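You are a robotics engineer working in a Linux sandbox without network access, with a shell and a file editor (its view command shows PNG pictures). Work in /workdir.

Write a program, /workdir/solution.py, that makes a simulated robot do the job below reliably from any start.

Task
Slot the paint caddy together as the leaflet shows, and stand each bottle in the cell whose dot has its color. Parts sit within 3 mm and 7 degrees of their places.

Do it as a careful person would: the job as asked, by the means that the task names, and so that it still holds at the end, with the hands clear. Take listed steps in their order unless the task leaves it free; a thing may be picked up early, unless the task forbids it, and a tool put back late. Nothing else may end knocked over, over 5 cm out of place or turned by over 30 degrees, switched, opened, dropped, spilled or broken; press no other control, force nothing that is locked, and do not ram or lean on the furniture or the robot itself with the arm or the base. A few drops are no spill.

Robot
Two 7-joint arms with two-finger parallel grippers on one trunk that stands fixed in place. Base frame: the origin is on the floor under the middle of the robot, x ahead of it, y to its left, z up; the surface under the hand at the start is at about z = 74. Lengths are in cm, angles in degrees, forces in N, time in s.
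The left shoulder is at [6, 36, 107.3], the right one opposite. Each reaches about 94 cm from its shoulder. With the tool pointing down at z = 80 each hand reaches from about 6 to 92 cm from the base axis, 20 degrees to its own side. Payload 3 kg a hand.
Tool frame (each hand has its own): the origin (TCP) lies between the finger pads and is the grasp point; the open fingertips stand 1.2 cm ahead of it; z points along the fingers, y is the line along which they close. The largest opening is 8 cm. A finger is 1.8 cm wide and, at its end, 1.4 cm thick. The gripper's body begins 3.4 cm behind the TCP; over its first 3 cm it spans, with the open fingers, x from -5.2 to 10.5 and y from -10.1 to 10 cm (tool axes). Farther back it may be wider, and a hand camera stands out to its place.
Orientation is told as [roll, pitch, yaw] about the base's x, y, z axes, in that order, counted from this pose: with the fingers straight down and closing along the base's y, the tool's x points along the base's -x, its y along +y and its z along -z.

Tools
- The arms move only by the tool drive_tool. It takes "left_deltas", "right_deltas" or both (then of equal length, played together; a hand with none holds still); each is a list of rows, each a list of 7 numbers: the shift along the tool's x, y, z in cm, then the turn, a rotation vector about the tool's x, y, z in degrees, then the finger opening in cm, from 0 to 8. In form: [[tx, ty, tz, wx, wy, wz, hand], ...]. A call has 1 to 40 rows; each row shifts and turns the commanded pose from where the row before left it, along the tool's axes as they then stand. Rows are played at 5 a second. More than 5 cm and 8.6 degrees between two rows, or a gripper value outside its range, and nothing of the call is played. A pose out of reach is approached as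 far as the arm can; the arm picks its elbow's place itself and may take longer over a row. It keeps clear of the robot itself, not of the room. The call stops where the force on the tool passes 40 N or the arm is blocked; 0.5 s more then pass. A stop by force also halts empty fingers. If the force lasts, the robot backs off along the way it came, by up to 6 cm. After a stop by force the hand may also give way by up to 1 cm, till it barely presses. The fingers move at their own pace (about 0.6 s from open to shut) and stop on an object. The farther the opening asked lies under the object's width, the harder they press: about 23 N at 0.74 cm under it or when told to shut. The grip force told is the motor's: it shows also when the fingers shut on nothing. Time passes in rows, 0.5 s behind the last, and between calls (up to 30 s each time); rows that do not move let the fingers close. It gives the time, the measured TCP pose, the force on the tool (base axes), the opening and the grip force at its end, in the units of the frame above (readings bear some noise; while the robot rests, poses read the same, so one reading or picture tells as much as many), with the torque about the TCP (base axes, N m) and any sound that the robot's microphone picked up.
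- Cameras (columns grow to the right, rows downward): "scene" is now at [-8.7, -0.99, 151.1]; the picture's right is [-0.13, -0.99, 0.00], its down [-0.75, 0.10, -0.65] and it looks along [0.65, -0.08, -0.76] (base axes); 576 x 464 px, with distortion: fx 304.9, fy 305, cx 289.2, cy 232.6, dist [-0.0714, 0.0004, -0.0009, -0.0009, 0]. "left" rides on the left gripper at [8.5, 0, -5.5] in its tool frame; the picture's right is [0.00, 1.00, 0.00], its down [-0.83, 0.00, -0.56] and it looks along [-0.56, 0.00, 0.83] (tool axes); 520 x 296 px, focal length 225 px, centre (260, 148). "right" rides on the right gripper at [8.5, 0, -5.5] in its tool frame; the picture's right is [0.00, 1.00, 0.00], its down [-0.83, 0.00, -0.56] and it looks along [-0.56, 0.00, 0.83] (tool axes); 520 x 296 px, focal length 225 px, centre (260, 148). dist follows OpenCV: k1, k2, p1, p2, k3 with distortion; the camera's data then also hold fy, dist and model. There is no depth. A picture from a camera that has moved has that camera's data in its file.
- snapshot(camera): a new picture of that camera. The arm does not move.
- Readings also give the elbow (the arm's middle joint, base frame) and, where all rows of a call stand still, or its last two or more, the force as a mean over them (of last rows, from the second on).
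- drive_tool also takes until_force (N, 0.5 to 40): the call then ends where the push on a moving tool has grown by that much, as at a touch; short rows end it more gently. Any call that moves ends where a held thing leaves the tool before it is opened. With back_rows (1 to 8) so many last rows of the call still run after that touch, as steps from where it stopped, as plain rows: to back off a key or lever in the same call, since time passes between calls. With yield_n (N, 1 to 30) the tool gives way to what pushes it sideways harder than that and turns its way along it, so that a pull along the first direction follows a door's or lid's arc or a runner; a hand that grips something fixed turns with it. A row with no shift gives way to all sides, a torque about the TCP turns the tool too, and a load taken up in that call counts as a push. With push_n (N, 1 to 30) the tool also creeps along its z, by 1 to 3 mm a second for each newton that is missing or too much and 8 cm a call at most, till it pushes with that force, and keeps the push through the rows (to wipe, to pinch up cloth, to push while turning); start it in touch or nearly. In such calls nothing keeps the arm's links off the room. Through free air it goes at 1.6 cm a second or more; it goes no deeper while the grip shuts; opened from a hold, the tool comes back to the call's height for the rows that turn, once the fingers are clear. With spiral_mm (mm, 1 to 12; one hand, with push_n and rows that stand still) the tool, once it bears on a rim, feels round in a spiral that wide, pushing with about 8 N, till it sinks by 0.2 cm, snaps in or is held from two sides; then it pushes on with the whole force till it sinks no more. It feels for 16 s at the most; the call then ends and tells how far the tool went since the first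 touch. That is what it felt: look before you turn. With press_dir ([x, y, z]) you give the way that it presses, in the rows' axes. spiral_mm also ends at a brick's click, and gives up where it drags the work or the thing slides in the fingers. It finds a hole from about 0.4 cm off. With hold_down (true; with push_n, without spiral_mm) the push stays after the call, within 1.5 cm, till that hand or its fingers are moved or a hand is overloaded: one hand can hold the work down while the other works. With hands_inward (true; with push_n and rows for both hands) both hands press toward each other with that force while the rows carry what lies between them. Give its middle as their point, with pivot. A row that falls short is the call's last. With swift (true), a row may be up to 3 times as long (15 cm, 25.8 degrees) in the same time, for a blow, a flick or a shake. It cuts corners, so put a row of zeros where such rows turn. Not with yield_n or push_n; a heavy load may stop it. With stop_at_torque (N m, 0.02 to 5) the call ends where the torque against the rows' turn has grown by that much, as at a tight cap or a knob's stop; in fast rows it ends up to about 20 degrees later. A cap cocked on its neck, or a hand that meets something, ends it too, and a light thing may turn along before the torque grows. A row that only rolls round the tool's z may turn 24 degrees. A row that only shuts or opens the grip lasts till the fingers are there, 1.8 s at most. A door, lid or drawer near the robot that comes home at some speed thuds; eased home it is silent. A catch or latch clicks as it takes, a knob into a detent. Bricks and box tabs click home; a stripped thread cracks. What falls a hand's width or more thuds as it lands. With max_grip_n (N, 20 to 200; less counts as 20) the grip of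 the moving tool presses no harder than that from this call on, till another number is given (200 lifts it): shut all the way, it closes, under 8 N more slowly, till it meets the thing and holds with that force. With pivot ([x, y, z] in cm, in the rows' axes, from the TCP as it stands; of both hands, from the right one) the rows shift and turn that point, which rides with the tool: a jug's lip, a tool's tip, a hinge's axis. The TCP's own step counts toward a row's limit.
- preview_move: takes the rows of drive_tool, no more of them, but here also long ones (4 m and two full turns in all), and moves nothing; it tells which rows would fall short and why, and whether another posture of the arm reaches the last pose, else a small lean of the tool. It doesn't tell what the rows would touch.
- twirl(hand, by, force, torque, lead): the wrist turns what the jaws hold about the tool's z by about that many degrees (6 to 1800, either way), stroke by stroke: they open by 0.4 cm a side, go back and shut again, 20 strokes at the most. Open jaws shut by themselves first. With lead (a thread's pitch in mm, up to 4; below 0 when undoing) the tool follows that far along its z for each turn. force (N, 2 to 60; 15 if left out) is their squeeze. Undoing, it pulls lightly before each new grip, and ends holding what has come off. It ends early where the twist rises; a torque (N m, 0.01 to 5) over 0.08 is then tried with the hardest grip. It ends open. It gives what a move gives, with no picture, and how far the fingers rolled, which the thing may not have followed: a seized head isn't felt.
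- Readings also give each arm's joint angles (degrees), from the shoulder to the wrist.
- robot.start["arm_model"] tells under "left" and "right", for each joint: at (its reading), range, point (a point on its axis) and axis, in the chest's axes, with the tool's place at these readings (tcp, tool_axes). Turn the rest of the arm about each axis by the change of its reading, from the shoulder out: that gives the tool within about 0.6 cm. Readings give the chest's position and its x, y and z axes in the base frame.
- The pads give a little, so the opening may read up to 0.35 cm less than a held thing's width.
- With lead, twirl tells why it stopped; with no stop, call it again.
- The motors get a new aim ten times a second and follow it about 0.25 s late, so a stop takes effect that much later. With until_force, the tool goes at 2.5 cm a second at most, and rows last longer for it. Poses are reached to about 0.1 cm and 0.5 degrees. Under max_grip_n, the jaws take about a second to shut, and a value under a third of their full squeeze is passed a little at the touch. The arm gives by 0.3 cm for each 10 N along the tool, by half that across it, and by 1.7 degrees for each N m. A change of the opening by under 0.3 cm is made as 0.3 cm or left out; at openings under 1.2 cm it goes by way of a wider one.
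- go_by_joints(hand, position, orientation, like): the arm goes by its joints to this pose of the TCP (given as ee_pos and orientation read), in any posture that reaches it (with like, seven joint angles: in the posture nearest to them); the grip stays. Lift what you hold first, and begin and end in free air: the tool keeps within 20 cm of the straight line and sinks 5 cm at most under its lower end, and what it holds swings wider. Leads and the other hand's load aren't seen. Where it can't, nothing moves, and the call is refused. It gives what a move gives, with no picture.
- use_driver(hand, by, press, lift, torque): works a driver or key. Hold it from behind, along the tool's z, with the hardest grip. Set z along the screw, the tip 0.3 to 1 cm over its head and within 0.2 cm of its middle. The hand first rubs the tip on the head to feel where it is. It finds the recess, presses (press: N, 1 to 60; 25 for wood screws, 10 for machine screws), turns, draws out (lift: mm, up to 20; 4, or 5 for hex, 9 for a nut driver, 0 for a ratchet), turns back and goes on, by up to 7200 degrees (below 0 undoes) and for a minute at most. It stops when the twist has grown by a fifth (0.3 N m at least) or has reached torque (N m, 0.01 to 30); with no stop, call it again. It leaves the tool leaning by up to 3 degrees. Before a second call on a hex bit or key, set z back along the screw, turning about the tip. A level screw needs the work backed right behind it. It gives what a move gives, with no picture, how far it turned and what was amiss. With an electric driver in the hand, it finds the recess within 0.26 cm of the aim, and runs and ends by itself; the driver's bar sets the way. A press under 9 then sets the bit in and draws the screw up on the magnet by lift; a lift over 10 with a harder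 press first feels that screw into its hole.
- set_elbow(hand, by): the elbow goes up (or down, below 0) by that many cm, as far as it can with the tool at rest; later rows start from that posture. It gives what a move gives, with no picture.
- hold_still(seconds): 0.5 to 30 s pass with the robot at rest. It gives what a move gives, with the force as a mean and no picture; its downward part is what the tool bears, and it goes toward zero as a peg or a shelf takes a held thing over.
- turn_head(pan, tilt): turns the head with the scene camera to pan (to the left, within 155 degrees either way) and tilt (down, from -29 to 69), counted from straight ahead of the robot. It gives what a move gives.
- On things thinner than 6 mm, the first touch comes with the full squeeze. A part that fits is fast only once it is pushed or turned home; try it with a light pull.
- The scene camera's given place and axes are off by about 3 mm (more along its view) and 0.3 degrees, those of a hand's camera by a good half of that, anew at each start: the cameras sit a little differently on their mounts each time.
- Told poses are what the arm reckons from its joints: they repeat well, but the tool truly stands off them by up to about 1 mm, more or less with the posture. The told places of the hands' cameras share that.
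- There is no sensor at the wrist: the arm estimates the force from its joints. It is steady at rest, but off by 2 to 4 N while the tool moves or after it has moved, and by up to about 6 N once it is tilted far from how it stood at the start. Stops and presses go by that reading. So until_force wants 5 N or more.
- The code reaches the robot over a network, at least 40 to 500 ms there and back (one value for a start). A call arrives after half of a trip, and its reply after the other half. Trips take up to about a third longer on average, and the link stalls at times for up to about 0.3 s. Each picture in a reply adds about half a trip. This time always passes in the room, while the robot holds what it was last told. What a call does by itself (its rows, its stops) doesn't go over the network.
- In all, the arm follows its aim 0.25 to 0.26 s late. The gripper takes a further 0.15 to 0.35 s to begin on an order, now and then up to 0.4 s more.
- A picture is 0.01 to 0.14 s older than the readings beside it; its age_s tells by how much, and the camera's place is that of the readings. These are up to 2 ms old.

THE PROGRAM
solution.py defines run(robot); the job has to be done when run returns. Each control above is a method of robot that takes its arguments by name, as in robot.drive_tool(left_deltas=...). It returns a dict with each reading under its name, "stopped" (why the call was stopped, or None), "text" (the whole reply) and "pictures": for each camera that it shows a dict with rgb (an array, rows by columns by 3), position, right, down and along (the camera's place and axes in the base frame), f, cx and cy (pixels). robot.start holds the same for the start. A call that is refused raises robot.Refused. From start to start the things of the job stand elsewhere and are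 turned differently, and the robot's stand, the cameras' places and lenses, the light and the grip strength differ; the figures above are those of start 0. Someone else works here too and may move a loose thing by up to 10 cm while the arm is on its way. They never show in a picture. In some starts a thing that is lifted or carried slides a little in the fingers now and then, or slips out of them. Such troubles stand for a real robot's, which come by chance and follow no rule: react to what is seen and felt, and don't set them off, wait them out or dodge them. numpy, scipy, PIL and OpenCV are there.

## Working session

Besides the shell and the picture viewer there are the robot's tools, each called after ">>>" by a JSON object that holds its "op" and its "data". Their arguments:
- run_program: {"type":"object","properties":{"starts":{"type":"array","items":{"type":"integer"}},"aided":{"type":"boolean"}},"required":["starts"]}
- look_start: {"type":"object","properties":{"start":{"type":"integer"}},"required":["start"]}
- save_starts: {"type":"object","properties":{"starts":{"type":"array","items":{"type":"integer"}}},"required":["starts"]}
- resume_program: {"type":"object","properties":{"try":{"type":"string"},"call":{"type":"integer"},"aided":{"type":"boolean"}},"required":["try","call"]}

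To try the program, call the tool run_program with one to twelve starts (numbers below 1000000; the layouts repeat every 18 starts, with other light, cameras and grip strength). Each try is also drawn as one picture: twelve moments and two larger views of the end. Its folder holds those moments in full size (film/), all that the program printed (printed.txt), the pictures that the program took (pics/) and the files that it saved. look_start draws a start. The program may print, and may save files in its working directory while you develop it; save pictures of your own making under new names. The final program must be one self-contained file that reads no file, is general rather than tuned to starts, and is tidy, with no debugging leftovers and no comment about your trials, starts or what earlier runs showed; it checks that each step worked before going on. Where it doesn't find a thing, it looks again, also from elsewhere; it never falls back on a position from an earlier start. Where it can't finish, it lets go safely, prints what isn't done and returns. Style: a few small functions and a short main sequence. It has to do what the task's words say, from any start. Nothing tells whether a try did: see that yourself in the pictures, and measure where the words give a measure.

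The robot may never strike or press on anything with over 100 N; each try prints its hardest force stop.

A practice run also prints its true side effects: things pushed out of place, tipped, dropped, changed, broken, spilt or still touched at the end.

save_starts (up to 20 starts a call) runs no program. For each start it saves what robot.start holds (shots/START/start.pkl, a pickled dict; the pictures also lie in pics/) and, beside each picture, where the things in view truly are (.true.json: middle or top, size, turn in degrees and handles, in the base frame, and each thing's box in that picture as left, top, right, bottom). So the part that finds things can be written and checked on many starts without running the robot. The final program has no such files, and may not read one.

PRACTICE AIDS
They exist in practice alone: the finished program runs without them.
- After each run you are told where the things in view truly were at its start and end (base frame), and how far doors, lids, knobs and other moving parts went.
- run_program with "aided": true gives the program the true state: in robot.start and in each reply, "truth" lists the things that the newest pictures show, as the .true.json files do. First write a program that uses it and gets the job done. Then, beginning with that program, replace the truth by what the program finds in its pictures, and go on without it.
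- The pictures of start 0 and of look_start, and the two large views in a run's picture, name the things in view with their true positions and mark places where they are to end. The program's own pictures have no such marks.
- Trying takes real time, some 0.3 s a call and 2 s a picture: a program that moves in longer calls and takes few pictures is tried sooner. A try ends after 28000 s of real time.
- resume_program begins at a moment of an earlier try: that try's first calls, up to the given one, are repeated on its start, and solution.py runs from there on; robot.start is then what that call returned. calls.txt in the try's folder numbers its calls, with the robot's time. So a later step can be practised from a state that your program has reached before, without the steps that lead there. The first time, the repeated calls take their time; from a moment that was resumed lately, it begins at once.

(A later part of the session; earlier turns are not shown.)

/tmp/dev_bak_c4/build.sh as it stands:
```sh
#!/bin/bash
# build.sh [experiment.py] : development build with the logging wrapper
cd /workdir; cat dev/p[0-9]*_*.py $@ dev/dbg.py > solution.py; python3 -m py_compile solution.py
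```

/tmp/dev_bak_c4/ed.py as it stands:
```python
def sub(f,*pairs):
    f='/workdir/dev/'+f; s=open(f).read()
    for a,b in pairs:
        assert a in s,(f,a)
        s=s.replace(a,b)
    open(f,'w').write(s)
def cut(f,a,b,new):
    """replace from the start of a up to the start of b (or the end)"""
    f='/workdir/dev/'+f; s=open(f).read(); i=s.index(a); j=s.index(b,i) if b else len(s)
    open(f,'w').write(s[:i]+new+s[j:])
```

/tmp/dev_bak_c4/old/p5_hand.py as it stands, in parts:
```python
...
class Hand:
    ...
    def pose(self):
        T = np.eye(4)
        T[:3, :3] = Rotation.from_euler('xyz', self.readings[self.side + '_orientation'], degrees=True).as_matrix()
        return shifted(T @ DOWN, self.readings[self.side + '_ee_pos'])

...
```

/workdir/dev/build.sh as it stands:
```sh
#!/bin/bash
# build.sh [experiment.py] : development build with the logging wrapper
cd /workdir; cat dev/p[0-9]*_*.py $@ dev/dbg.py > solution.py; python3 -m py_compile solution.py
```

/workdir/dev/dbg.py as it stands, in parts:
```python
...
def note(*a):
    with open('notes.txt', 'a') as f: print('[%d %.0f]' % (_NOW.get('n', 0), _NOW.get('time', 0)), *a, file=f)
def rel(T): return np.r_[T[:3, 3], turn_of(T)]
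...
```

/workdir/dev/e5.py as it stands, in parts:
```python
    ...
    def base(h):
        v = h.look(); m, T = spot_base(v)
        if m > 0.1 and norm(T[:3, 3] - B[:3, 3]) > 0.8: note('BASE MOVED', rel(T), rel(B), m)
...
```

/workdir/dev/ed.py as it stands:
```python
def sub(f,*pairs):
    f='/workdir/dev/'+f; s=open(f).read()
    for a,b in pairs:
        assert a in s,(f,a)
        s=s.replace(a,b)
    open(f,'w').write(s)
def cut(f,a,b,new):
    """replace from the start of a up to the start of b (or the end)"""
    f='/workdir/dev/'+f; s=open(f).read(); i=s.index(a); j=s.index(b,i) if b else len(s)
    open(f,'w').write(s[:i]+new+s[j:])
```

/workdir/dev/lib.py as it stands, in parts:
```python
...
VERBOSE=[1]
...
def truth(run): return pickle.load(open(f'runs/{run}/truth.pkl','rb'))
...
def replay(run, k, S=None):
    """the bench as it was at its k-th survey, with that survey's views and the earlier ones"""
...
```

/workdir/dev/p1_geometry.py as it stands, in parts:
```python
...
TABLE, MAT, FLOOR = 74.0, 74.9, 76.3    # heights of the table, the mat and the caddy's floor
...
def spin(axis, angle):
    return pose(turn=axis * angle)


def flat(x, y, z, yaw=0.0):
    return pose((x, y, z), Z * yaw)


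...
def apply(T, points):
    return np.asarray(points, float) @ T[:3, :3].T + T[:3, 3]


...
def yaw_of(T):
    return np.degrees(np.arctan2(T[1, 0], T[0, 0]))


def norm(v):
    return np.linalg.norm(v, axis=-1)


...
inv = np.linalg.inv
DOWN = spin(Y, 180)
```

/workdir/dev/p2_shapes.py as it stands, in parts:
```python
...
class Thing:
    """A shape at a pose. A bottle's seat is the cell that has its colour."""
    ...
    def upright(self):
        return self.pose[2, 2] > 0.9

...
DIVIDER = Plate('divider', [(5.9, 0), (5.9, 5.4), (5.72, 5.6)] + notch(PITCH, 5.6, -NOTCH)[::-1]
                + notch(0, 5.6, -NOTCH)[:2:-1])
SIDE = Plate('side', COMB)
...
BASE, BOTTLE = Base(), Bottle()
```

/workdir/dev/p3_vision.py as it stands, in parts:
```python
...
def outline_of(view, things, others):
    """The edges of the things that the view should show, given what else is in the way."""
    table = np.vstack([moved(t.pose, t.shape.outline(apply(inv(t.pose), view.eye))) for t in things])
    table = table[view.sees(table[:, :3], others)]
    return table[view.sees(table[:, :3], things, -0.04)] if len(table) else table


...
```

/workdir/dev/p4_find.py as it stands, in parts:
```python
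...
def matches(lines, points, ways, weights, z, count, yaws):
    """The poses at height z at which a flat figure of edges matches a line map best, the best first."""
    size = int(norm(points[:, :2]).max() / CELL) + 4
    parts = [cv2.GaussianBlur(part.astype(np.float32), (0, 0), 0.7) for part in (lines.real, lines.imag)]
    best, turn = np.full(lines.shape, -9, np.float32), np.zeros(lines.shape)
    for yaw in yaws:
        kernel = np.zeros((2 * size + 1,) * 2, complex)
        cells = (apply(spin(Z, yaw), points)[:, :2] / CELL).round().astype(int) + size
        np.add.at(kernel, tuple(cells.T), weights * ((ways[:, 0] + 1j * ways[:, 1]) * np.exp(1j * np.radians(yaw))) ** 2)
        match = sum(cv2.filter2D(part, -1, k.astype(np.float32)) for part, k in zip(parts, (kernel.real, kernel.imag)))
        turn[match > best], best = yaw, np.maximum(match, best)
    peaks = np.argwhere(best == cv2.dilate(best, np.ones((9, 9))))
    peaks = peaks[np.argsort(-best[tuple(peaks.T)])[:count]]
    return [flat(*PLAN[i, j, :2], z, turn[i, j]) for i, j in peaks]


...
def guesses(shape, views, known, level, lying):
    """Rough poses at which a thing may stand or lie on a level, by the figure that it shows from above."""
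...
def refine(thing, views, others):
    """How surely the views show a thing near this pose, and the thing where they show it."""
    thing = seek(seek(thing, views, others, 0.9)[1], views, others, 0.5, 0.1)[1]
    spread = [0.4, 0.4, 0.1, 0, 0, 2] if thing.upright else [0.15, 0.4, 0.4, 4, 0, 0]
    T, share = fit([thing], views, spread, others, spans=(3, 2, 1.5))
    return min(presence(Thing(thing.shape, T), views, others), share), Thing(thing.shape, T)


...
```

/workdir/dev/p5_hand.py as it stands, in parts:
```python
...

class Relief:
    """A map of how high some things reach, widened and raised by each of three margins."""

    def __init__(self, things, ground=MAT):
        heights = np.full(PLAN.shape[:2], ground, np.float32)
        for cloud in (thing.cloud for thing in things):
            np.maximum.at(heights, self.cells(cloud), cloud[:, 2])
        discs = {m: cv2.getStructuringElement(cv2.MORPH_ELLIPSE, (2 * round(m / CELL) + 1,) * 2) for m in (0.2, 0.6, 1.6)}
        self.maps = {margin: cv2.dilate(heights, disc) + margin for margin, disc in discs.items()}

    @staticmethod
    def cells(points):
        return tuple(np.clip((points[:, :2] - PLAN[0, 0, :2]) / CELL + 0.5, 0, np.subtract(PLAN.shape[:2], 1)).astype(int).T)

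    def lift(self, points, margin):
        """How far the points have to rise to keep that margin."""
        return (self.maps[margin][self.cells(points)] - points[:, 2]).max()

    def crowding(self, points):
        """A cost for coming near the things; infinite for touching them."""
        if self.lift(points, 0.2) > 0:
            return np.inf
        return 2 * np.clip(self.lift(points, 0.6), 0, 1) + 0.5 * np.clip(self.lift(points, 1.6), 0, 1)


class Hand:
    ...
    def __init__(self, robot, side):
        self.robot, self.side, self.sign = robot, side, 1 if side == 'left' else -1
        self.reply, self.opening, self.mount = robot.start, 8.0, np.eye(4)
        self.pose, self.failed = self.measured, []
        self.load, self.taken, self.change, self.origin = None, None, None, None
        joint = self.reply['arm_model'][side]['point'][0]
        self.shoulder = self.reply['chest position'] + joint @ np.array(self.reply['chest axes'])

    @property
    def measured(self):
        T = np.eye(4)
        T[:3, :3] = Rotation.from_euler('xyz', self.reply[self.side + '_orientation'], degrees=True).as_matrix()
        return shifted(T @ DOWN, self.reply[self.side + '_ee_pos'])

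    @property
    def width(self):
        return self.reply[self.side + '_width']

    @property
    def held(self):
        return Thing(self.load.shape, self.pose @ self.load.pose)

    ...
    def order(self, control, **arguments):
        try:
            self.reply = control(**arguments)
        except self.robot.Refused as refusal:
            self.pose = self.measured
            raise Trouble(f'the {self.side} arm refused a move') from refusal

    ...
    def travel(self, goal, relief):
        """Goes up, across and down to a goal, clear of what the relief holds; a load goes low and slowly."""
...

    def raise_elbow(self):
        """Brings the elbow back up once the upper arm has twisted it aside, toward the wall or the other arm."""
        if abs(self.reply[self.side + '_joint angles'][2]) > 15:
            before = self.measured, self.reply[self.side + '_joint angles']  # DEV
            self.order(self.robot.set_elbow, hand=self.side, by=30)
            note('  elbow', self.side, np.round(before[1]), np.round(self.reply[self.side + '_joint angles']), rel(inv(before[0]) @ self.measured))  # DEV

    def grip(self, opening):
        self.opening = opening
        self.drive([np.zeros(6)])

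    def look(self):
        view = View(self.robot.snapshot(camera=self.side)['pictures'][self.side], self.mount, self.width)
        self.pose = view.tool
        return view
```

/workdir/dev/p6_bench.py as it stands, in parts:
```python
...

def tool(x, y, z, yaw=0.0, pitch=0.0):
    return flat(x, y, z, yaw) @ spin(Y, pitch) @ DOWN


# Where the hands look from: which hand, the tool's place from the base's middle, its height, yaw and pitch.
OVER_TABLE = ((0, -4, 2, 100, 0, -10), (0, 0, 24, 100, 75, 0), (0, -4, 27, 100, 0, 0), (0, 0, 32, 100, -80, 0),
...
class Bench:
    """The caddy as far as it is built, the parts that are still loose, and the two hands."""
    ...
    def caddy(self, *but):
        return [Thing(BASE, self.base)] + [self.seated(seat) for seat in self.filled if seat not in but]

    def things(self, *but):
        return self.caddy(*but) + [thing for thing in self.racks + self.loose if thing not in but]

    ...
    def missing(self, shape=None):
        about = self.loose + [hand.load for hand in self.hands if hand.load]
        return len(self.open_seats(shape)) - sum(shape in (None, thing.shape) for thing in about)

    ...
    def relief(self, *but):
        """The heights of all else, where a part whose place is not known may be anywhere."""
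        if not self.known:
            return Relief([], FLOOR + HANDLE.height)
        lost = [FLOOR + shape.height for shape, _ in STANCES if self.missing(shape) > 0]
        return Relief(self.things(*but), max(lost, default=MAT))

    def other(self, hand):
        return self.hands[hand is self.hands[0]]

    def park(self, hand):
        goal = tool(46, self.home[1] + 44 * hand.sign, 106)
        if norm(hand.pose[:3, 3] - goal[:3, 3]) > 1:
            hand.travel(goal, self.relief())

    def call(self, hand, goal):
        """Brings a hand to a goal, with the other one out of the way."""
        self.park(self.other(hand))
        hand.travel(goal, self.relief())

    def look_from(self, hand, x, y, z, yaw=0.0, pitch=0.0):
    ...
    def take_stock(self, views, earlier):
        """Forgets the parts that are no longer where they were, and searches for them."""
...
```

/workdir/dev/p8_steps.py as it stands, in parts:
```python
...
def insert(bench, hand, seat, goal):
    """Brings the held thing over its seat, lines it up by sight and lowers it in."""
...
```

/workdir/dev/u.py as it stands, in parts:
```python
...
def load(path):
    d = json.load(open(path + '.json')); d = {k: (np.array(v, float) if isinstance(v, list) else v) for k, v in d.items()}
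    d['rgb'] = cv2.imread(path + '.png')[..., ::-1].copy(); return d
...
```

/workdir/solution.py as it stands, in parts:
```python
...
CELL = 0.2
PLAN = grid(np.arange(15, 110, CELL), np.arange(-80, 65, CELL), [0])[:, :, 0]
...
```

```bash
cd /workdir; cat dev/t_s4.py; python3 - <<'E'
import pickle,numpy as np
d=pickle.load(open('runs/018_start62/dumps.pkl','rb'))[0]['start']
np.set_printoptions(precision=2,suppress=True)
for k,v in d['arm_model']['left'].items(): print(k,np.array(v).tolist() if not isinstance(v,str) else v)
E
```

```text
import sys; sys.path.insert(0,'dev')
from lib import *
VERBOSE[0]=1
for a in sys.argv[1:]:
    run,k=a.split(':'); b,V,E=replay(run,int(k)); t=time.time()
    b.take_stock(V,E); print(a,'%.1fs'%(time.time()-t),'missing',b.missing())
    for th in b.loose:
        if th.fallen or not th.upright:
            print(th.shape.name,th.middle-b.base[:3,3],th.pose[:3,2],th.pose[:3,1])
            for f in (plan_righting,plan_drag):
                t=time.time()
                try:
                    P=f(b,th)
                    if f is plan_drag: print('  drag',P.hand.side,'%.1f'%P.cost,(P.goal-P.start)[:3,3],np.hstack(P.hand.angles(P.start)[:2]).round())
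                    else:
                        for w in P: print('  ',w.hand.side,'%.1f'%w.cost,rel(w.grip.pose).round(1),w.grip.width,w.grip.sink,'from',np.hstack(w.hand.angles(w.start@w.grip.pose)[:2]).round(),'to',np.hstack(w.hand.angles(w.goal@w.grip.pose)[:2]).round(),'%.1fs'%(time.time()-t))
                except NoWay as e: print('  ',e,'%.1fs'%(time.time()-t))
at [24.28, 2.27, 5.03, 127.12, -0.28, 50.57, 29.48]
range [[-164.0, 164.0], [-99.0, 99.0], [-164.0, 164.0], [6.0, 174.0], [-164.0, 164.0], [-33.0, 179.0], [-209.0, 119.0]]
point [[6.0, 36.0, 0.0], [6.0, 36.0, 0.0], [7.14, 35.49, 31.58], [14.33, 31.45, 31.25], [44.74, 14.3, 13.27], [44.74, 14.3, 13.27], [52.41, 9.97, 2.58]]
axis [[0.0, 0.0, -1.0], [0.4113, 0.9115, 0.0], [-0.0361, 0.0163, -0.9992], [0.4895, 0.872, -0.0035], [-0.673, 0.3803, 0.6344], [0.4922, 0.8705, 0.0003], [-0.0009, 0.0002, 1.0]]
slides [False, False, False, False, False, False, False]
tcp [52.42, 9.96, -7.42]
tool_axes [[-1.0, 0.0, -0.0009], [0.0001, 1.0, -0.0002], [0.0009, -0.0002, -1.0]]
```

```bash
cd /workdir
cat > dev/t_hp.py <<'E'
import sys; sys.path.insert(0,'dev')
from lib import *
VERBOSE[0]=0
b,V,E=replay('018_start62',5)
true=np.array([70.2,-9.9,78.5])
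def matches2(lines, points, ways, weights, z, count, yaws):
    size = int(norm(points[:, :2]).max() / CELL) + 4
    parts = [cv2.GaussianBlur(part.astype(np.float32), (0, 0), 0.7) - K*cv2.GaussianBlur(part.astype(np.float32), (0, 0), S) for part in (lines.real, lines.imag)]
    best, turn = np.full(lines.shape, -9, np.float32), np.zeros(lines.shape)
    for yaw in yaws:
        kernel = np.zeros((2 * size + 1,) * 2, complex)
        cells = (apply(spin(Z, yaw), points)[:, :2] / CELL).round().astype(int) + size
        np.add.at(kernel, tuple(cells.T), weights * ((ways[:, 0] + 1j * ways[:, 1]) * np.exp(1j * np.radians(yaw))) ** 2)
        match = sum(cv2.filter2D(part, -1, k.astype(np.float32)) for part, k in zip(parts, (kernel.real, kernel.imag)))
        turn[match > best], best = yaw, np.maximum(match, best)
    peaks = np.argwhere(best == cv2.dilate(best, np.ones((9, 9))))
    peaks = peaks[np.argsort(-best[tuple(peaks.T)])[:count*5]]
    return [flat(*PLAN[i, j, :2], z, turn[i, j]) for i, j in peaks]
matches=matches2
for K,S in ((0,2),(1,2),(1,3),(1,5)):
    for lev in (FLOOR,FLOOR+.5):
        G=guesses(BOTTLE,V,b.things(),lev,True)
        d=[norm((Thing(BOTTLE,T).middle-true)[:2]) for T in G]
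        print(K,S,lev,[(i,round(x,1),G[i][:2,2].round(1).tolist()) for i,x in enumerate(d) if x<2.5][:4])
    for lev in (FLOOR,FLOOR+SIDE.height):
        G=guesses(BASE,V,(),lev,False)
        print('  base',lev,[(i,round(norm((T-b.base)[:2,3]),1),round(yaw_of(T))) for i,T in enumerate(G) if norm((T-b.base)[:2,3])<2][:3])
print(len(b.filled),b.base[:3,3])
E
python3 dev/t_hp.py
```

```text
0 2 76.3 []
0 2 76.8 [(26, np.float64(0.2), [1.0, 0.2])]
  base 76.3 []
  base 81.1 []
1 2 76.3 []
1 2 76.8 [(26, np.float64(0.2), [1.0, 0.2])]
  base 76.3 []
  base 81.1 []
1 3 76.3 []
1 3 76.8 [(26, np.float64(0.2), [1.0, 0.2])]
  base 76.3 []
  base 81.1 []
1 5 76.3 []
1 5 76.8 [(26, np.float64(0.2), [1.0, 0.2])]
  base 76.3 []
  base 81.1 []
12 [59.38 -5.12 76.36]
```

```bash
cd /workdir; sed -i 's/^matches=matches2/import lib; lib.matches=matches2/' dev/t_hp.py; python3 dev/t_hp.py | sed 's/np.float64//g'
```

```text
0 2 76.3 [(69, (0.1), [-1.0, -0.1]), (71, (1.6), [-1.0, -0.2]), (127, (2.2), [0.3, -1.0]), (158, (1.9), [1.0, 0.2])]
0 2 76.8 [(26, (0.2), [1.0, 0.2]), (41, (1.8), [-1.0, -0.2]), (98, (1.6), [1.0, 0.2]), (103, (2.0), [0.3, -1.0])]
  base 76.3 [(19, (1.1), -90)]
  base 81.1 []
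1 2 76.3 [(8, (0.1), [-1.0, -0.1]), (17, (1.6), [-1.0, -0.2]), (61, (1.9), [1.0, 0.2]), (125, (1.8), [0.1, -1.0])]
1 2 76.8 [(1, (0.2), [1.0, 0.2]), (2, (1.8), [-1.0, -0.2]), (29, (1.6), [1.0, 0.2]), (55, (1.9), [-0.1, 1.0])]
  base 76.3 [(13, (0.1), 0)]
  base 81.1 [(0, (0.2), 0), (1, (1.8), 0)]
1 3 76.3 [(13, (0.1), [-1.0, -0.1]), (16, (1.6), [-1.0, -0.2]), (52, (1.9), [1.0, 0.2]), (96, (2.3), [-0.1, -1.0])]
1 3 76.8 [(5, (0.2), [1.0, 0.2]), (12, (1.8), [-1.0, -0.2]), (35, (1.6), [1.0, 0.2]), (45, (1.9), [-0.1, 1.0])]
  base 76.3 [(2, (0.1), 0)]
  base 81.1 [(0, (0.2), 0), (1, (1.8), 0)]
1 5 76.3 [(12, (0.1), [-1.0, -0.1]), (17, (1.6), [-1.0, -0.2]), (70, (2.1), [0.3, -1.0]), (73, (2.2), [0.0, 1.0])]
1 5 76.8 [(10, (0.2), [1.0, 0.2]), (12, (1.8), [-1.0, -0.2]), (34, (1.6), [1.0, 0.2]), (36, (1.9), [-0.1, 1.0])]
  base 76.3 [(0, (0.1), 0)]
  base 81.1 [(0, (1.8), 0), (1, (0.1), 0)]
12 [59.38 -5.12 76.36]
```

```bash
cd /workdir; python3 - <<'E'
import sys; sys.path.insert(0,'dev')
from ed import *
sub('dev/p4_find.py',("""    parts = [cv2.GaussianBlur(part.astype(np.float32), (0, 0), 0.7) for part in (lines.real, lines.imag)]
""","""    parts = [cv2.GaussianBlur(part, (0, 0), 0.7) - cv2.GaussianBlur(part, (0, 0), 3)
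             for part in np.float32([lines.real, lines.imag])]
"""))
E
ls runs | tr '\n' ' '; cat > dev/t_first.py <<'E'
import sys; sys.path.insert(0,'dev')
from lib import *
import lib
VERBOSE[0]=0
acc=[]
lib.note=lambda *a: acc.append(a) if a[0]=='accept' else None
for run in sys.argv[1:]:
    b,V,E=replay(run,0); t=time.time(); acc.clear()
    b.take_stock(V,E)
    tr=list(b.truth.values())
    bad=[(th.shape.name,(th.middle-b.home).round().tolist()) for th in b.loose if th.shape is not BOTTLE and min([norm(np.array(x['centre'])-th.middle) for x in tr if th.shape.name in x['name']],default=0)>0.5]
    def summ(s):
        w=s.split(); yes=[float(x[1:]) for x in w if x[0]=='*']; no=[float(x) for x in w if x[0]!='*']
        return '%d>%.2f|%.2f'%(len(yes),min(yes,default=0),max([x for x in no if x<min(yes,default=9)],default=0))
    print(run,'%.0fs'%(time.time()-t),'miss',b.missing(),'unseated',sum(th.shape is BOTTLE and not th.seat for th in b.loose),bad,' '.join(a[1][0]+summ(a[2]) for a in acc if a[1]),flush=True)
E
(python3 dev/t_first.py $(ls runs | grep -E '^016' ) > /tmp/a.txt 2>&1 &  python3 dev/t_first.py $(ls runs | grep -E '^018' ) > /tmp/b.txt 2>&1; wait); cat /tmp/a.txt /tmp/b.txt | cut -c1-200
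```

```text
002_start5 003_start0 004_start0 005_start0 005_start1 005_start11 005_start12 005_start2 005_start3 005_start4 005_start7 005_start8 006_start0 007_start18 007_start20 007_start23 007_start24 007_start27 007_start31 007_start32 007_start33 008_start0 009_start0 010_start9 011_start0 011_start2 011_start4 011_start7 012_start0 013_start0 013_start2 013_start23 013_start7 014_start36 014_start41 014_start45 014_start49 015_start54 015_start55 015_start56 015_start57 015_start58 015_start59 015_start60 015_start61 015_start62 015_start63 015_start64 015_start65 016_start61 016_start62 016_start65 016_start66 016_start67 016_start68 016_start69 016_start70 016_start71 016_start72 017_start70 018_start61 018_start62 018_start66 018_start68 018_start69 018_start70 018_start75 018_start78 018_start79 018_start80 016_start61 28s miss 0 unseated 0 [] h1>0.49|0.23 d6>0.48|0.22 s2>0.53|0.44 b9>0.49|0.45 b1>0.52|0.51
016_start62 28s miss 0 unseated 0 [] h1>0.50|0.20 d6>0.45|0.17 s2>0.51|0.44 b7>0.56|0.45 b2>0.40|0.37
016_start65 28s miss 0 unseated 0 [] h1>0.54|0.23 d6>0.45|0.22 s2>0.53|0.37 b7>0.65|0.61 b2>0.52|0.27
016_start66 28s miss 0 unseated 0 [] h1>0.48|0.16 d6>0.39|0.22 s2>0.46|0.43 b8>0.66|0.51 b1>0.61|0.29
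016_start67 27s miss 0 unseated 0 [] h1>0.52|0.14 d6>0.49|0.18 s2>0.52|0.32 b9>0.44|0.00 b1>0.57|0.22
016_start68 22s miss 0 unseated 0 [] h1>0.54|0.21 d6>0.44|0.26 s2>0.51|0.46 b8>0.66|0.65
016_start69 28s miss 0 unseated 0 [] h1>0.53|0.23 d6>0.45|0.18 s2>0.51|0.46 b8>0.62|0.00 b1>0.60|0.29
016_start70 23s miss 0 unseated 0 [] h1>0.51|0.19 d6>0.46|0.24 s2>0.52|0.46 b9>0.64|0.62
016_start71 23s miss 0 unseated 0 [] h1>0.50|0.22 d6>0.44|0.20 s2>0.50|0.44 b9>0.55|0.53
016_start72 28s miss 1 unseated 0 [] h1>0.47|0.22 d5>0.39|0.30 s2>0.47|0.42 b8>0.53|0.50 b1>0.52|0.21
018_start61 27s miss 0 unseated 0 [] h1>0.49|0.23 d6>0.49|0.19 s2>0.53|0.43 b9>0.50|0.46 b1>0.53|0.51
018_start62 28s miss 0 unseated 0 [] h1>0.50|0.16 d6>0.46|0.18 s2>0.51|0.43 b8>0.45|0.43 b2>0.38|0.23
018_start66 28s miss 0 unseated 0 [] h1>0.48|0.15 d6>0.37|0.19 s2>0.47|0.44 b8>0.65|0.59 b1>0.61|0.60
018_start68 22s miss 0 unseated 0 [] h1>0.54|0.19 d6>0.44|0.26 s2>0.50|0.41 b8>0.64|0.61
018_start69 28s miss 0 unseated 0 [] h1>0.51|0.16 d6>0.43|0.19 s2>0.52|0.47 b8>0.61|0.60 b1>0.60|0.30
018_start70 23s miss 0 unseated 0 [] h1>0.51|0.22 d6>0.46|0.22 s2>0.51|0.45 b9>0.66|0.63
018_start75 23s miss 0 unseated 0 [] h1>0.52|0.23 d6>0.46|0.17 s2>0.52|0.43 b9>0.57|0.50
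018_start78 23s miss 0 unseated 0 [] h1>0.52|0.22 d6>0.45|0.20 s2>0.50|0.44 b9>0.65|0.55
018_start79 28s miss 1 unseated 0 [] h1>0.45|0.21 d5>0.40|0.35 s2>0.49|0.37 b8>0.61|0.59 b1>0.51|0.47
018_start80 28s miss 0 unseated 0 [] h1>0.52|0.26 d6>0.47|0.16 s2>0.53|0.28 b7>0.57|0.54 b2>0.46|0.45Traceback (most recent call last):
  File "<stdin>", line 3, in <module>
  File "/workdir/dev/ed.py", line 2, in sub
    f='/workdir/dev/'+f; s=open(f).read()
                           ~~~~^^^
FileNotFoundError: [Errno 2] No such file or directory: '/workdir/dev/dev/p4_find.py'
```

```bash
cd /workdir; python3 - <<'E'
import sys; sys.path.insert(0,'dev')
from ed import *
sub('p4_find.py',("""    parts = [cv2.GaussianBlur(part.astype(np.float32), (0, 0), 0.7) for part in (lines.real, lines.imag)]
""","""    parts = [cv2.GaussianBlur(part, (0, 0), 0.7) - cv2.GaussianBlur(part, (0, 0), 3)
             for part in np.float32([lines.real, lines.imag])]
"""))
E
(python3 dev/t_first.py $(ls runs | grep -E '^016' ) > /tmp/a.txt 2>&1 &  python3 dev/t_first.py $(ls runs | grep -E '^018' ) > /tmp/b.txt 2>&1; wait); cat /tmp/a.txt /tmp/b.txt | cut -c1-200
```

```text
016_start61 28s miss 0 unseated 0 [] h1>0.49|0.16 d6>0.48|0.34 s2>0.53|0.44 b9>0.49|0.45 b1>0.52|0.51
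016_start62 27s miss 0 unseated 0 [] h1>0.51|0.26 d6>0.45|0.31 s2>0.51|0.42 b7>0.56|0.45 b2>0.40|0.37
016_start65 27s miss 0 unseated 0 [] h1>0.54|0.15 d6>0.45|0.31 s2>0.53|0.47 b7>0.65|0.61 b2>0.52|0.27
016_start66 26s miss 0 unseated 0 [] h1>0.48|0.15 d6>0.39|0.22 s2>0.46|0.38 b8>0.66|0.51 b1>0.61|0.27
016_start67 28s miss 0 unseated 0 [] h1>0.53|0.35 d6>0.49|0.34 s2>0.52|0.45 b9>0.44|0.00 b1>0.57|0.25
016_start68 22s miss 0 unseated 0 [] h1>0.54|0.19 d6>0.44|0.31 s2>0.51|0.46 b8>0.66|0.65
016_start69 28s miss 0 unseated 0 [] h1>0.53|0.14 d6>0.45|0.22 s2>0.51|0.46 b8>0.62|0.00 b1>0.60|0.31
016_start70 22s miss 0 unseated 0 [] h1>0.51|0.16 d6>0.46|0.31 s2>0.52|0.46 b9>0.64|0.62
016_start71 23s miss 0 unseated 0 [] h1>0.50|0.16 d6>0.44|0.33 s2>0.50|0.44 b9>0.55|0.53
016_start72 27s miss 1 unseated 0 [] h1>0.47|0.26 d5>0.39|0.27 s2>0.47|0.42 b8>0.53|0.50 b1>0.52|0.26
018_start61 28s miss 0 unseated 0 [] h1>0.49|0.16 d6>0.49|0.34 s2>0.53|0.43 b9>0.50|0.46 b1>0.53|0.51
018_start62 27s miss 0 unseated 0 [] h1>0.50|0.23 d6>0.46|0.32 s2>0.51|0.43 b8>0.45|0.43 b2>0.38|0.24
018_start66 26s miss 0 unseated 0 [] h1>0.48|0.14 d6>0.37|0.25 s2>0.47|0.44 b8>0.65|0.59 b1>0.61|0.60
018_start68 22s miss 0 unseated 0 [] h1>0.54|0.23 d6>0.44|0.30 s2>0.50|0.46 b8>0.64|0.61
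018_start69 29s miss 0 unseated 0 [] h1>0.51|0.15 d6>0.43|0.22 s2>0.52|0.47 b8>0.61|0.60 b1>0.60|0.30
018_start70 22s miss 0 unseated 0 [] h1>0.51|0.15 d6>0.46|0.24 s2>0.51|0.45 b9>0.66|0.63
018_start75 22s miss 0 unseated 0 [] h1>0.52|0.29 d6>0.46|0.32 s2>0.52|0.42 b9>0.57|0.50
018_start78 22s miss 0 unseated 0 [] h1>0.53|0.14 d6>0.45|0.29 s2>0.50|0.44 b9>0.65|0.55
018_start79 27s miss 1 unseated 0 [] h1>0.44|0.16 d5>0.40|0.19 s2>0.49|0.36 b8>0.61|0.59 b1>0.51|0.47
018_start80 28s miss 0 unseated 0 [] h1>0.52|0.13 d6>0.47|0.29 s2>0.53|0.45 b7>0.57|0.54 b2>0.46|0.45
```

```bash
cd /workdir; cat > dev/t_m.py <<'E'
import sys; sys.path.insert(0,'dev')
from lib import *
import lib
VERBOSE[0]=0
for run in sys.argv[1:]:
    b,V,E=replay(run,0)
    b.take_stock(V,E)
    for x in b.truth.values():
        if 'divider' in x['name']:
            c=np.array(x['centre']); d=min(norm(th.middle-c) for th in b.loose)
            T=flat(c[0],c[1],MAT,0)
            s,th=refine(Thing(DIVIDER,T),V,b.things() if d>1 else [t for t in b.things() if norm(t.middle-c)>1])
            G=guesses(DIVIDER,V,b.things() if d>1 else b.caddy(),MAT,False)
            print(run,(c-b.home).round(1),'%.1f'%d,'%.2f'%s,[(i,round(float(norm(T[:2,3]-c[:2])),1)) for i,T in enumerate(G) if abs(T[1,3]-c[1])<.5 and abs(T[0,3]-c[0])<6], [len(outline_of(v,[th],[])) for v in V])
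E
python3 dev/t_m.py 016_start72 018_start79
```

```text
016_start72 [-7.7 18.4  1.6] 0.1 0.49 [(1, 0.3), (13, 1.7), (15, 1.9)] [159, 180, 213, 273, 284, 254, 68, 0, 0, 0]
016_start72 [ 7.3 18.4  1.6] 0.1 0.52 [(0, 0.1), (9, 1.9)] [266, 278, 256, 287, 103, 269, 272, 17, 0, 0]
016_start72 [-7.7 22.9  1.6] 4.5 0.48 [(10, 0.1)] [158, 274, 212, 273, 285, 264, 7, 0, 0, 0]
016_start72 [ 7.3 22.9  1.6] 0.1 0.50 [(27, 0.1), (31, 2.1)] [270, 283, 250, 285, 119, 270, 145, 0, 0, 0]
016_start72 [-7.7 27.4  1.6] 0.1 0.46 [(5, 0.1), (22, 1.7), (33, 2.1)] [121, 265, 212, 270, 286, 285, 0, 0, 0, 0]
016_start72 [ 7.3 27.4  1.6] 0.1 0.49 [(2, 0.1), (10, 1.9)] [271, 287, 252, 284, 195, 270, 33, 0, 0, 0]
018_start79 [-7.9 18.5  2.1] 0.1 0.53 [(1, 0.3), (9, 1.7), (15, 2.1)] [151, 162, 193, 272, 284, 273, 72, 0, 0, 0]
018_start79 [ 7.1 18.5  2.1] 0.1 0.54 [(0, 0.3), (6, 1.9)] [266, 281, 257, 287, 110, 274, 272, 21, 0, 0]
018_start79 [-7.9 23.   2.1] 4.5 0.49 [(17, 0.1)] [151, 273, 193, 272, 285, 273, 8, 0, 0, 0]
018_start79 [ 7.1 23.   2.1] 0.1 0.53 [(38, 1.9), (46, 0.1)] [270, 283, 251, 284, 130, 274, 150, 0, 0, 0]
018_start79 [-7.9 27.5  2.1] 0.1 0.46 [(3, 0.1), (26, 1.9)] [108, 267, 195, 269, 286, 270, 0, 0, 0, 0]
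018_start79 [ 7.1 27.5  2.1] 0.1 0.49 [(2, 0.1), (4, 1.9)] [271, 287, 252, 284, 226, 274, 33, 0, 0, 0]
```

```bash
cd /workdir; python3 - <<'E'
import sys; sys.path.insert(0,'dev')
from ed import *
cut('p5_hand.py','    def raise_elbow(self):','    def grip(self','''    def raise_elbow(self):
        """Brings the elbow back up once the upper arm has twisted it aside, toward the wall or the other arm."""
        if abs(self.joints[1]) > 15 and 15 < abs(self.joints[2]) < 70:
            self.order(self.robot.set_elbow, hand=self.side, by=30)

    def unwind(self, relief):
        """Turns the shoulder's joints back where they have wound up against each other, with the upper arm upright."""
        if abs(self.joints[2]) > 55 and not self.load:
            self.travel(tool(55, 30 * self.sign, 108), relief)
            note('  unwind', self.side, self.joints)  # DEV
            self.order(self.robot.go_by_joints, hand=self.side, position=self.pose[:3, 3].tolist(),
                       orientation=[0, 0, 0], like=[5, 0, 0, 120, 0, 60, 5])
            note('  unwound', self.joints, rel(inv(self.pose) @ self.measured))  # DEV

''')
sub('p5_hand.py',("""    @property
    def held(self):""","""    @property
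    def joints(self):
        return self.reply[self.side + '_joint angles']

    @property
    def held(self):"""),("""class Relief:""","""def tool(x, y, z, yaw=0.0, pitch=0.0):
    return flat(x, y, z, yaw) @ spin(Y, pitch) @ DOWN


class Relief:"""))
sub('p6_bench.py',("""def tool(x, y, z, yaw=0.0, pitch=0.0):
    return flat(x, y, z, yaw) @ spin(Y, pitch) @ DOWN


""",""),("goal = tool(46, self.home[1] + 44 * hand.sign, 106)","goal = tool(41, self.home[1] + 45 * hand.sign, 108)"),
("""        self.park(self.other(hand))
""","""        self.park(self.other(hand))
        hand.unwind(self.relief())
"""))
E
cat dev/ed.py; sed -n '/def raise_elbow/,/def look/p' dev/p5_hand.py
cat > dev/x2.py <<'E'


def run(robot):
    bench = Bench(robot)
    for hand in bench.hands:
        for like in ([-120, -12, 135, 112, 10, 60, 5], [110, -25, -110, 141, 10, 50, 0], [-60, 10, 70, 120, 0, 50, 0]):
            bench.park(bench.other(hand))
            hand.travel(tool(55, 20 * hand.sign, 108), bench.relief())
            hand.order(robot.go_by_joints, hand=hand.side, position=hand.pose[:3, 3].tolist(), orientation=[0, 0, 0], like=like)
            note('wound', hand.joints)
            bench.call(hand, tool(60, 10 * hand.sign, 100, 30))
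            note('end', hand.joints, rel(inv(hand.pose) @ hand.measured))
E
bash dev/build.sh dev/x2.py
```

```text
def sub(f,*pairs):
    f='/workdir/dev/'+f; s=open(f).read()
    for a,b in pairs:
        assert a in s,(f,a)
        s=s.replace(a,b)
    open(f,'w').write(s)
def cut(f,a,b,new):
    """replace from the start of a up to the start of b (or the end)"""
    f='/workdir/dev/'+f; s=open(f).read(); i=s.index(a); j=s.index(b,i) if b else len(s)
    open(f,'w').write(s[:i]+new+s[j:])
    def raise_elbow(self):
        """Brings the elbow back up once the upper arm has twisted it aside, toward the wall or the other arm."""
        if abs(self.joints[1]) > 15 and 15 < abs(self.joints[2]) < 70:
            self.order(self.robot.set_elbow, hand=self.side, by=30)

    def unwind(self, relief):
        """Turns the shoulder's joints back where they have wound up against each other, with the upper arm upright."""
        if abs(self.joints[2]) > 55 and not self.load:
            self.travel(tool(55, 30 * self.sign, 108), relief)
            note('  unwind', self.side, self.joints)  # DEV
            self.order(self.robot.go_by_joints, hand=self.side, position=self.pose[:3, 3].tolist(),
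                       orientation=[0, 0, 0], like=[5, 0, 0, 120, 0, 60, 5])
            note('  unwound', self.joints, rel(inv(self.pose) @ self.measured))  # DEV

    def grip(self, opening):
        self.opening = opening
        self.drive([np.zeros(6)])

    def look(self):
```

>>> {"op": "run_program", "data": {"starts": [0]}}

```text
start 0: the program ran to its end; ended at 96 s after 32 calls; force stops 0; side effects: none; picture: runs/019_start0/film.png
truly, at the start (base frame, cm): short caddy divider middle [46.7, 18.5, 77.7], turned 0.0 degrees; short caddy divider middle [61.7, 18.5, 77.7], turned 0.0 degrees; short caddy divider middle [46.7, 23.0, 77.7], turned 0.0 degrees; short caddy divider middle [61.7, 23.0, 77.7], turned 0.0 degrees; short caddy divider middle [46.7, 27.5, 77.7], turned 0.0 degrees; short caddy divider middle [61.7, 27.5, 77.7], turned 0.0 degrees; long caddy side middle [54.9, 32.0, 77.3], turned 0.0 degrees; long caddy side middle [54.9, 36.5, 77.3], turned 0.0 degrees; caddy handle panel middle [67.4, -3.0, 82.2], turned -90.0 degrees; sealed red acrylic bottle middle [42.7, -32.4, 79.9], turned 81.0 degrees; sealed orange acrylic bottle middle [44.4, -19.0, 79.9], turned -86.0 degrees; sealed yellow acrylic bottle middle [45.8, -46.1, 79.0], turned -1.0 degrees; sealed green acrylic bottle middle [62.1, -45.3, 79.0], turned -7.0 degrees; sealed teal acrylic bottle middle [38.3, -39.6, 79.9], turned 95.0 degrees; sealed blue acrylic bottle middle [77.8, -32.7, 75.7], turned -91.0 degrees; sealed purple acrylic bottle middle [64.3, -32.0, 79.9], turned 13.0 degrees
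truly, at the end (base frame, cm): short caddy divider middle [46.7, 18.5, 77.7], turned 0.0 degrees; short caddy divider middle [61.7, 18.5, 77.7], turned 0.0 degrees; short caddy divider middle [46.7, 23.0, 77.7], turned 0.0 degrees; short caddy divider middle [61.7, 23.0, 77.7], turned 0.0 degrees; short caddy divider middle [46.7, 27.5, 77.7], turned 0.0 degrees; short caddy divider middle [61.7, 27.5, 77.7], turned 0.0 degrees; long caddy side middle [54.9, 32.0, 77.3], turned 0.0 degrees; long caddy side middle [54.9, 36.5, 77.3], turned 0.0 degrees; caddy handle panel middle [67.4, -3.0, 82.2], turned -90.0 degrees; sealed red acrylic bottle middle [42.7, -32.4, 79.9], turned 81.0 degrees; sealed orange acrylic bottle middle [44.4, -19.0, 79.9], turned -86.0 degrees; sealed yellow acrylic bottle middle [45.8, -46.1, 79.0], turned -1.0 degrees; sealed green acrylic bottle middle [62.1, -45.3, 79.0], turned -7.0 degrees; sealed teal acrylic bottle middle [38.3, -39.6, 79.9], turned 95.0 degrees; sealed blue acrylic bottle middle [77.8, -32.7, 75.7], turned -91.0 degrees; sealed purple acrylic bottle middle [64.3, -32.0, 79.9], turned 13.0 degrees
```

```bash
cd /workdir; cat runs/019_start0/notes.txt; grep -E "go_by" runs/019_start0/moves.txt | cut -c1-300
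```

```text
[3 10] wound [-105.5, 10.0, 125.8, 123.8, -9.2, 62.4, 25.1]
[4 12]   unwind left [-112.2, 18.2, 123.2, 127.7, -17.0, 63.6, 20.2]
[5 16]   unwound [5.8, -9.5, 1.2, 128.1, 0.0, 61.4, 7.2] [ 0.   -0.03  0.02 -0.2   0.   -0.1 ]
[6 20] end [15.8, 12.9, 10.5, 112.8, -3.0, 54.3, 57.9] [ 0.03 -0.01 -0.01  0.1  -0.2  -0.1 ]
[8 25] wound [99.3, -25.8, -73.9, 122.8, -26.9, 67.2, 38.2]
[9 28]   unwind left [86.0, -33.6, -69.8, 126.3, -33.4, 70.1, 32.4]
[10 31]   unwound [7.4, -9.5, -0.4, 128.0, 0.0, 61.6, 6.8] [ 0.03 -0.01 -0.04  0.1   0.1   0.2 ]
[11 34] end [17.1, 13.0, 9.1, 112.6, -2.4, 54.7, 57.4] [ 0.08  0.04  0.01 -0.1   0.2   0.  ]
[13 39] wound [-43.7, -11.6, 59.0, 123.8, 11.3, 62.8, 9.4]
[14 41]   unwind left [-44.5, -14.7, 48.6, 127.8, 12.4, 62.6, -2.8]
[15 44]   unwound [5.7, -9.5, 1.4, 128.1, 0.0, 61.4, 7.0] [-0.02 -0.06  0.03 -0.2   0.    0.  ]
[16 46] end [15.5, 13.0, 10.8, 112.6, -2.7, 54.7, 57.5] [ 0.03  0.03 -0.01  0.1   0.2  -0.  ]
[19 59] wound [-105.1, 10.6, 125.6, 124.0, -9.7, 62.3, 25.5]
[20 61]   unwind right [-112.0, 18.4, 123.0, 127.7, -17.2, 63.4, 20.3]
[21 66]   unwound [5.0, -9.5, 1.9, 128.0, 0.3, 61.6, 6.8] [ 0.01  0.    0.   -0.    0.1   0.1 ]
[22 68] end [14.9, 13.2, 11.4, 112.4, -3.3, 54.9, -2.0] [-0.03  0.04 -0.03  0.1   0.2  -0.  ]
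[24 74] wound [99.6, -25.8, -74.0, 122.8, -27.2, 67.2, 38.4]
[25 77]   unwind right [85.9, -33.6, -69.6, 126.4, -33.6, 70.0, 32.5]
[26 80]   unwound [6.3, -9.4, 0.5, 128.0, 0.3, 61.5, 6.7] [ 0.   -0.04  0.01 -0.1   0.1   0.  ]
[27 83] end [16.2, 13.1, 10.1, 112.6, -2.9, 54.6, -2.3] [0.02 0.01 0.03 0.1  0.1  0.1 ]
[29 88] wound [-44.1, -11.6, 59.3, 123.7, 11.5, 62.9, 9.2]
[30 90]   unwind right [-44.8, -14.6, 48.8, 127.7, 12.6, 62.8, -3.0]
[31 93]   unwound [5.2, -9.7, 1.7, 128.4, 0.3, 61.1, 6.5] [ 0.01 -0.02  0.02 -0.   -0.2  -0.2 ]
[32 96] end [14.9, 13.2, 11.4, 112.5, -2.8, 54.7, -2.5] [-0.03  0.03  0.01 -0.3   0.1  -0.1 ]
[32 96] wall 22 cpu 1
3 9.8 go_by l [55.03, 19.97, 107.97] [0.0, 0.0, 0.0] F [-0.2, -0.1, -0.6] w 8.0 0.1 E [ 12  38 139] {'hand': 'left', 'position': [55.0, 20.0, 108.0], 'orientation': [0, 0, 0], 'like': [-120, -12, 135, 112, 10, 60, 5]} 
5 16.5 go_by l [55.0, 29.97, 107.98] [0.2, 0.0, 0.1] F [-2.0, 0.2, 0.9] w 8.0 0.0 E [  9  36 140] {'hand': 'left', 'position': [55.0, 30.0, 108.0], 'orientation': [0, 0, 0], 'like': [5, 0, 0, 120, 0, 60, 5]} 
8 25.4 go_by l [54.99, 20.04, 107.99] [-0.1, 0.0, -0.1] F [-0.8, -0.1, 1.1] w 8.0 0.0 E [ 16  46 137] {'hand': 'left', 'position': [55.0, 20.0, 108.0], 'orientation': [0, 0, 0], 'like': [110, -25, -110, 141, 10, 50, 0]} 
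10 31.0 go_by l [54.97, 29.99, 108.04] [-0.1, 0.1, -0.2] F [-0.5, -0.3, 0.9] w 8.0 0.0 E [  9  36 140] {'hand': 'left', 'position': [55.0, 30.0, 108.0], 'orientation': [0, 0, 0], 'like': [5, 0, 0, 120, 0, 60, 5]} 
13 38.9 go_by l [54.98, 20.03, 108.0] [0.0, 0.1, -0.1] F [0.1, -1.2, 1.9] w 8.0 0.1 E [  9  29 139] {'hand': 'left', 'position': [55.0, 20.0, 108.0], 'orientation': [0, 0, 0], 'like': [-60, 10, 70, 120, 0, 50, 0]} 
15 43.6 go_by l [55.02, 29.94, 107.97] [0.2, 0.0, 0.0] F [-1.4, -0.3, 0.1] w 8.0 0.1 E [  9  36 140] {'hand': 'left', 'position': [55.0, 30.0, 108.0], 'orientation': [0, 0, 0], 'like': [5, 0, 0, 120, 0, 60, 5]} 
19 58.7 go_by r [54.97, -20.04, 108.06] [0.1, -0.2, -0.1] F [-0.8, 0.6, -0.7] w 8.0 0.1 E [ 12 -39 139] {'hand': 'right', 'position': [55.0, -20.0, 108.0], 'orientation': [0, 0, 0], 'like': [-120, -12, 135, 112, 10, 60, 5]} 
21 65.5 go_by r [54.99, -30.0, 108.0] [0.0, 0.1, -0.1] F [0.6, 0.5, 0.7] w 8.0 0.1 E [  9 -35 140] {'hand': 'right', 'position': [55.0, -30.0, 108.0], 'orientation': [0, 0, 0], 'like': [5, 0, 0, 120, 0, 60, 5]} 
24 74.3 go_by r [55.04, -19.96, 107.97] [-0.1, -0.2, 0.1] F [-2.7, 0.8, 2.2] w 8.0 0.1 E [ 16 -46 137] {'hand': 'right', 'position': [55.0, -20.0, 108.0], 'orientation': [0, 0, 0], 'like': [110, -25, -110, 141, 10, 50, 0]} 
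26 79.9 go_by r [55.0, -30.04, 107.99] [0.1, 0.1, 0.0] F [-1.9, 1.1, -1.3] w 8.0 0.0 E [  9 -36 140] {'hand': 'right', 'position': [55.0, -30.0, 108.0], 'orientation': [0, 0, 0], 'like': [5, 0, 0, 120, 0, 60, 5]} 
29 87.8 go_by r [55.01, -19.98, 108.02] [0.3, 0.2, 0.1] F [-0.6, -1.8, 0.6] w 8.0 0.0 E [  9 -29 139] {'hand': 'right', 'position': [55.0, -20.0, 108.0], 'orientation': [0, 0, 0], 'like': [-60, 10, 70, 120, 0, 50, 0]} 
31 92.6 go_by r [54.99, -30.02, 107.98] [0.0, -0.2, 0.2] F [-2.3, -0.8, -1.8] w 8.0 0.1 E [  9 -35 140] {'hand': 'right', 'position': [55.0, -30.0, 108.0], 'orientation': [0, 0, 0], 'like': [5, 0, 0, 120, 0, 60, 5]} 
```

```bash
cd /workdir; sed -i 's/self.travel(tool(55, 30 \* self.sign, 108), relief)/self.travel(tool(59, 30 * self.sign, 108), relief)/' dev/p5_hand.py; bash dev/build.sh
```

```text
(no output)
```

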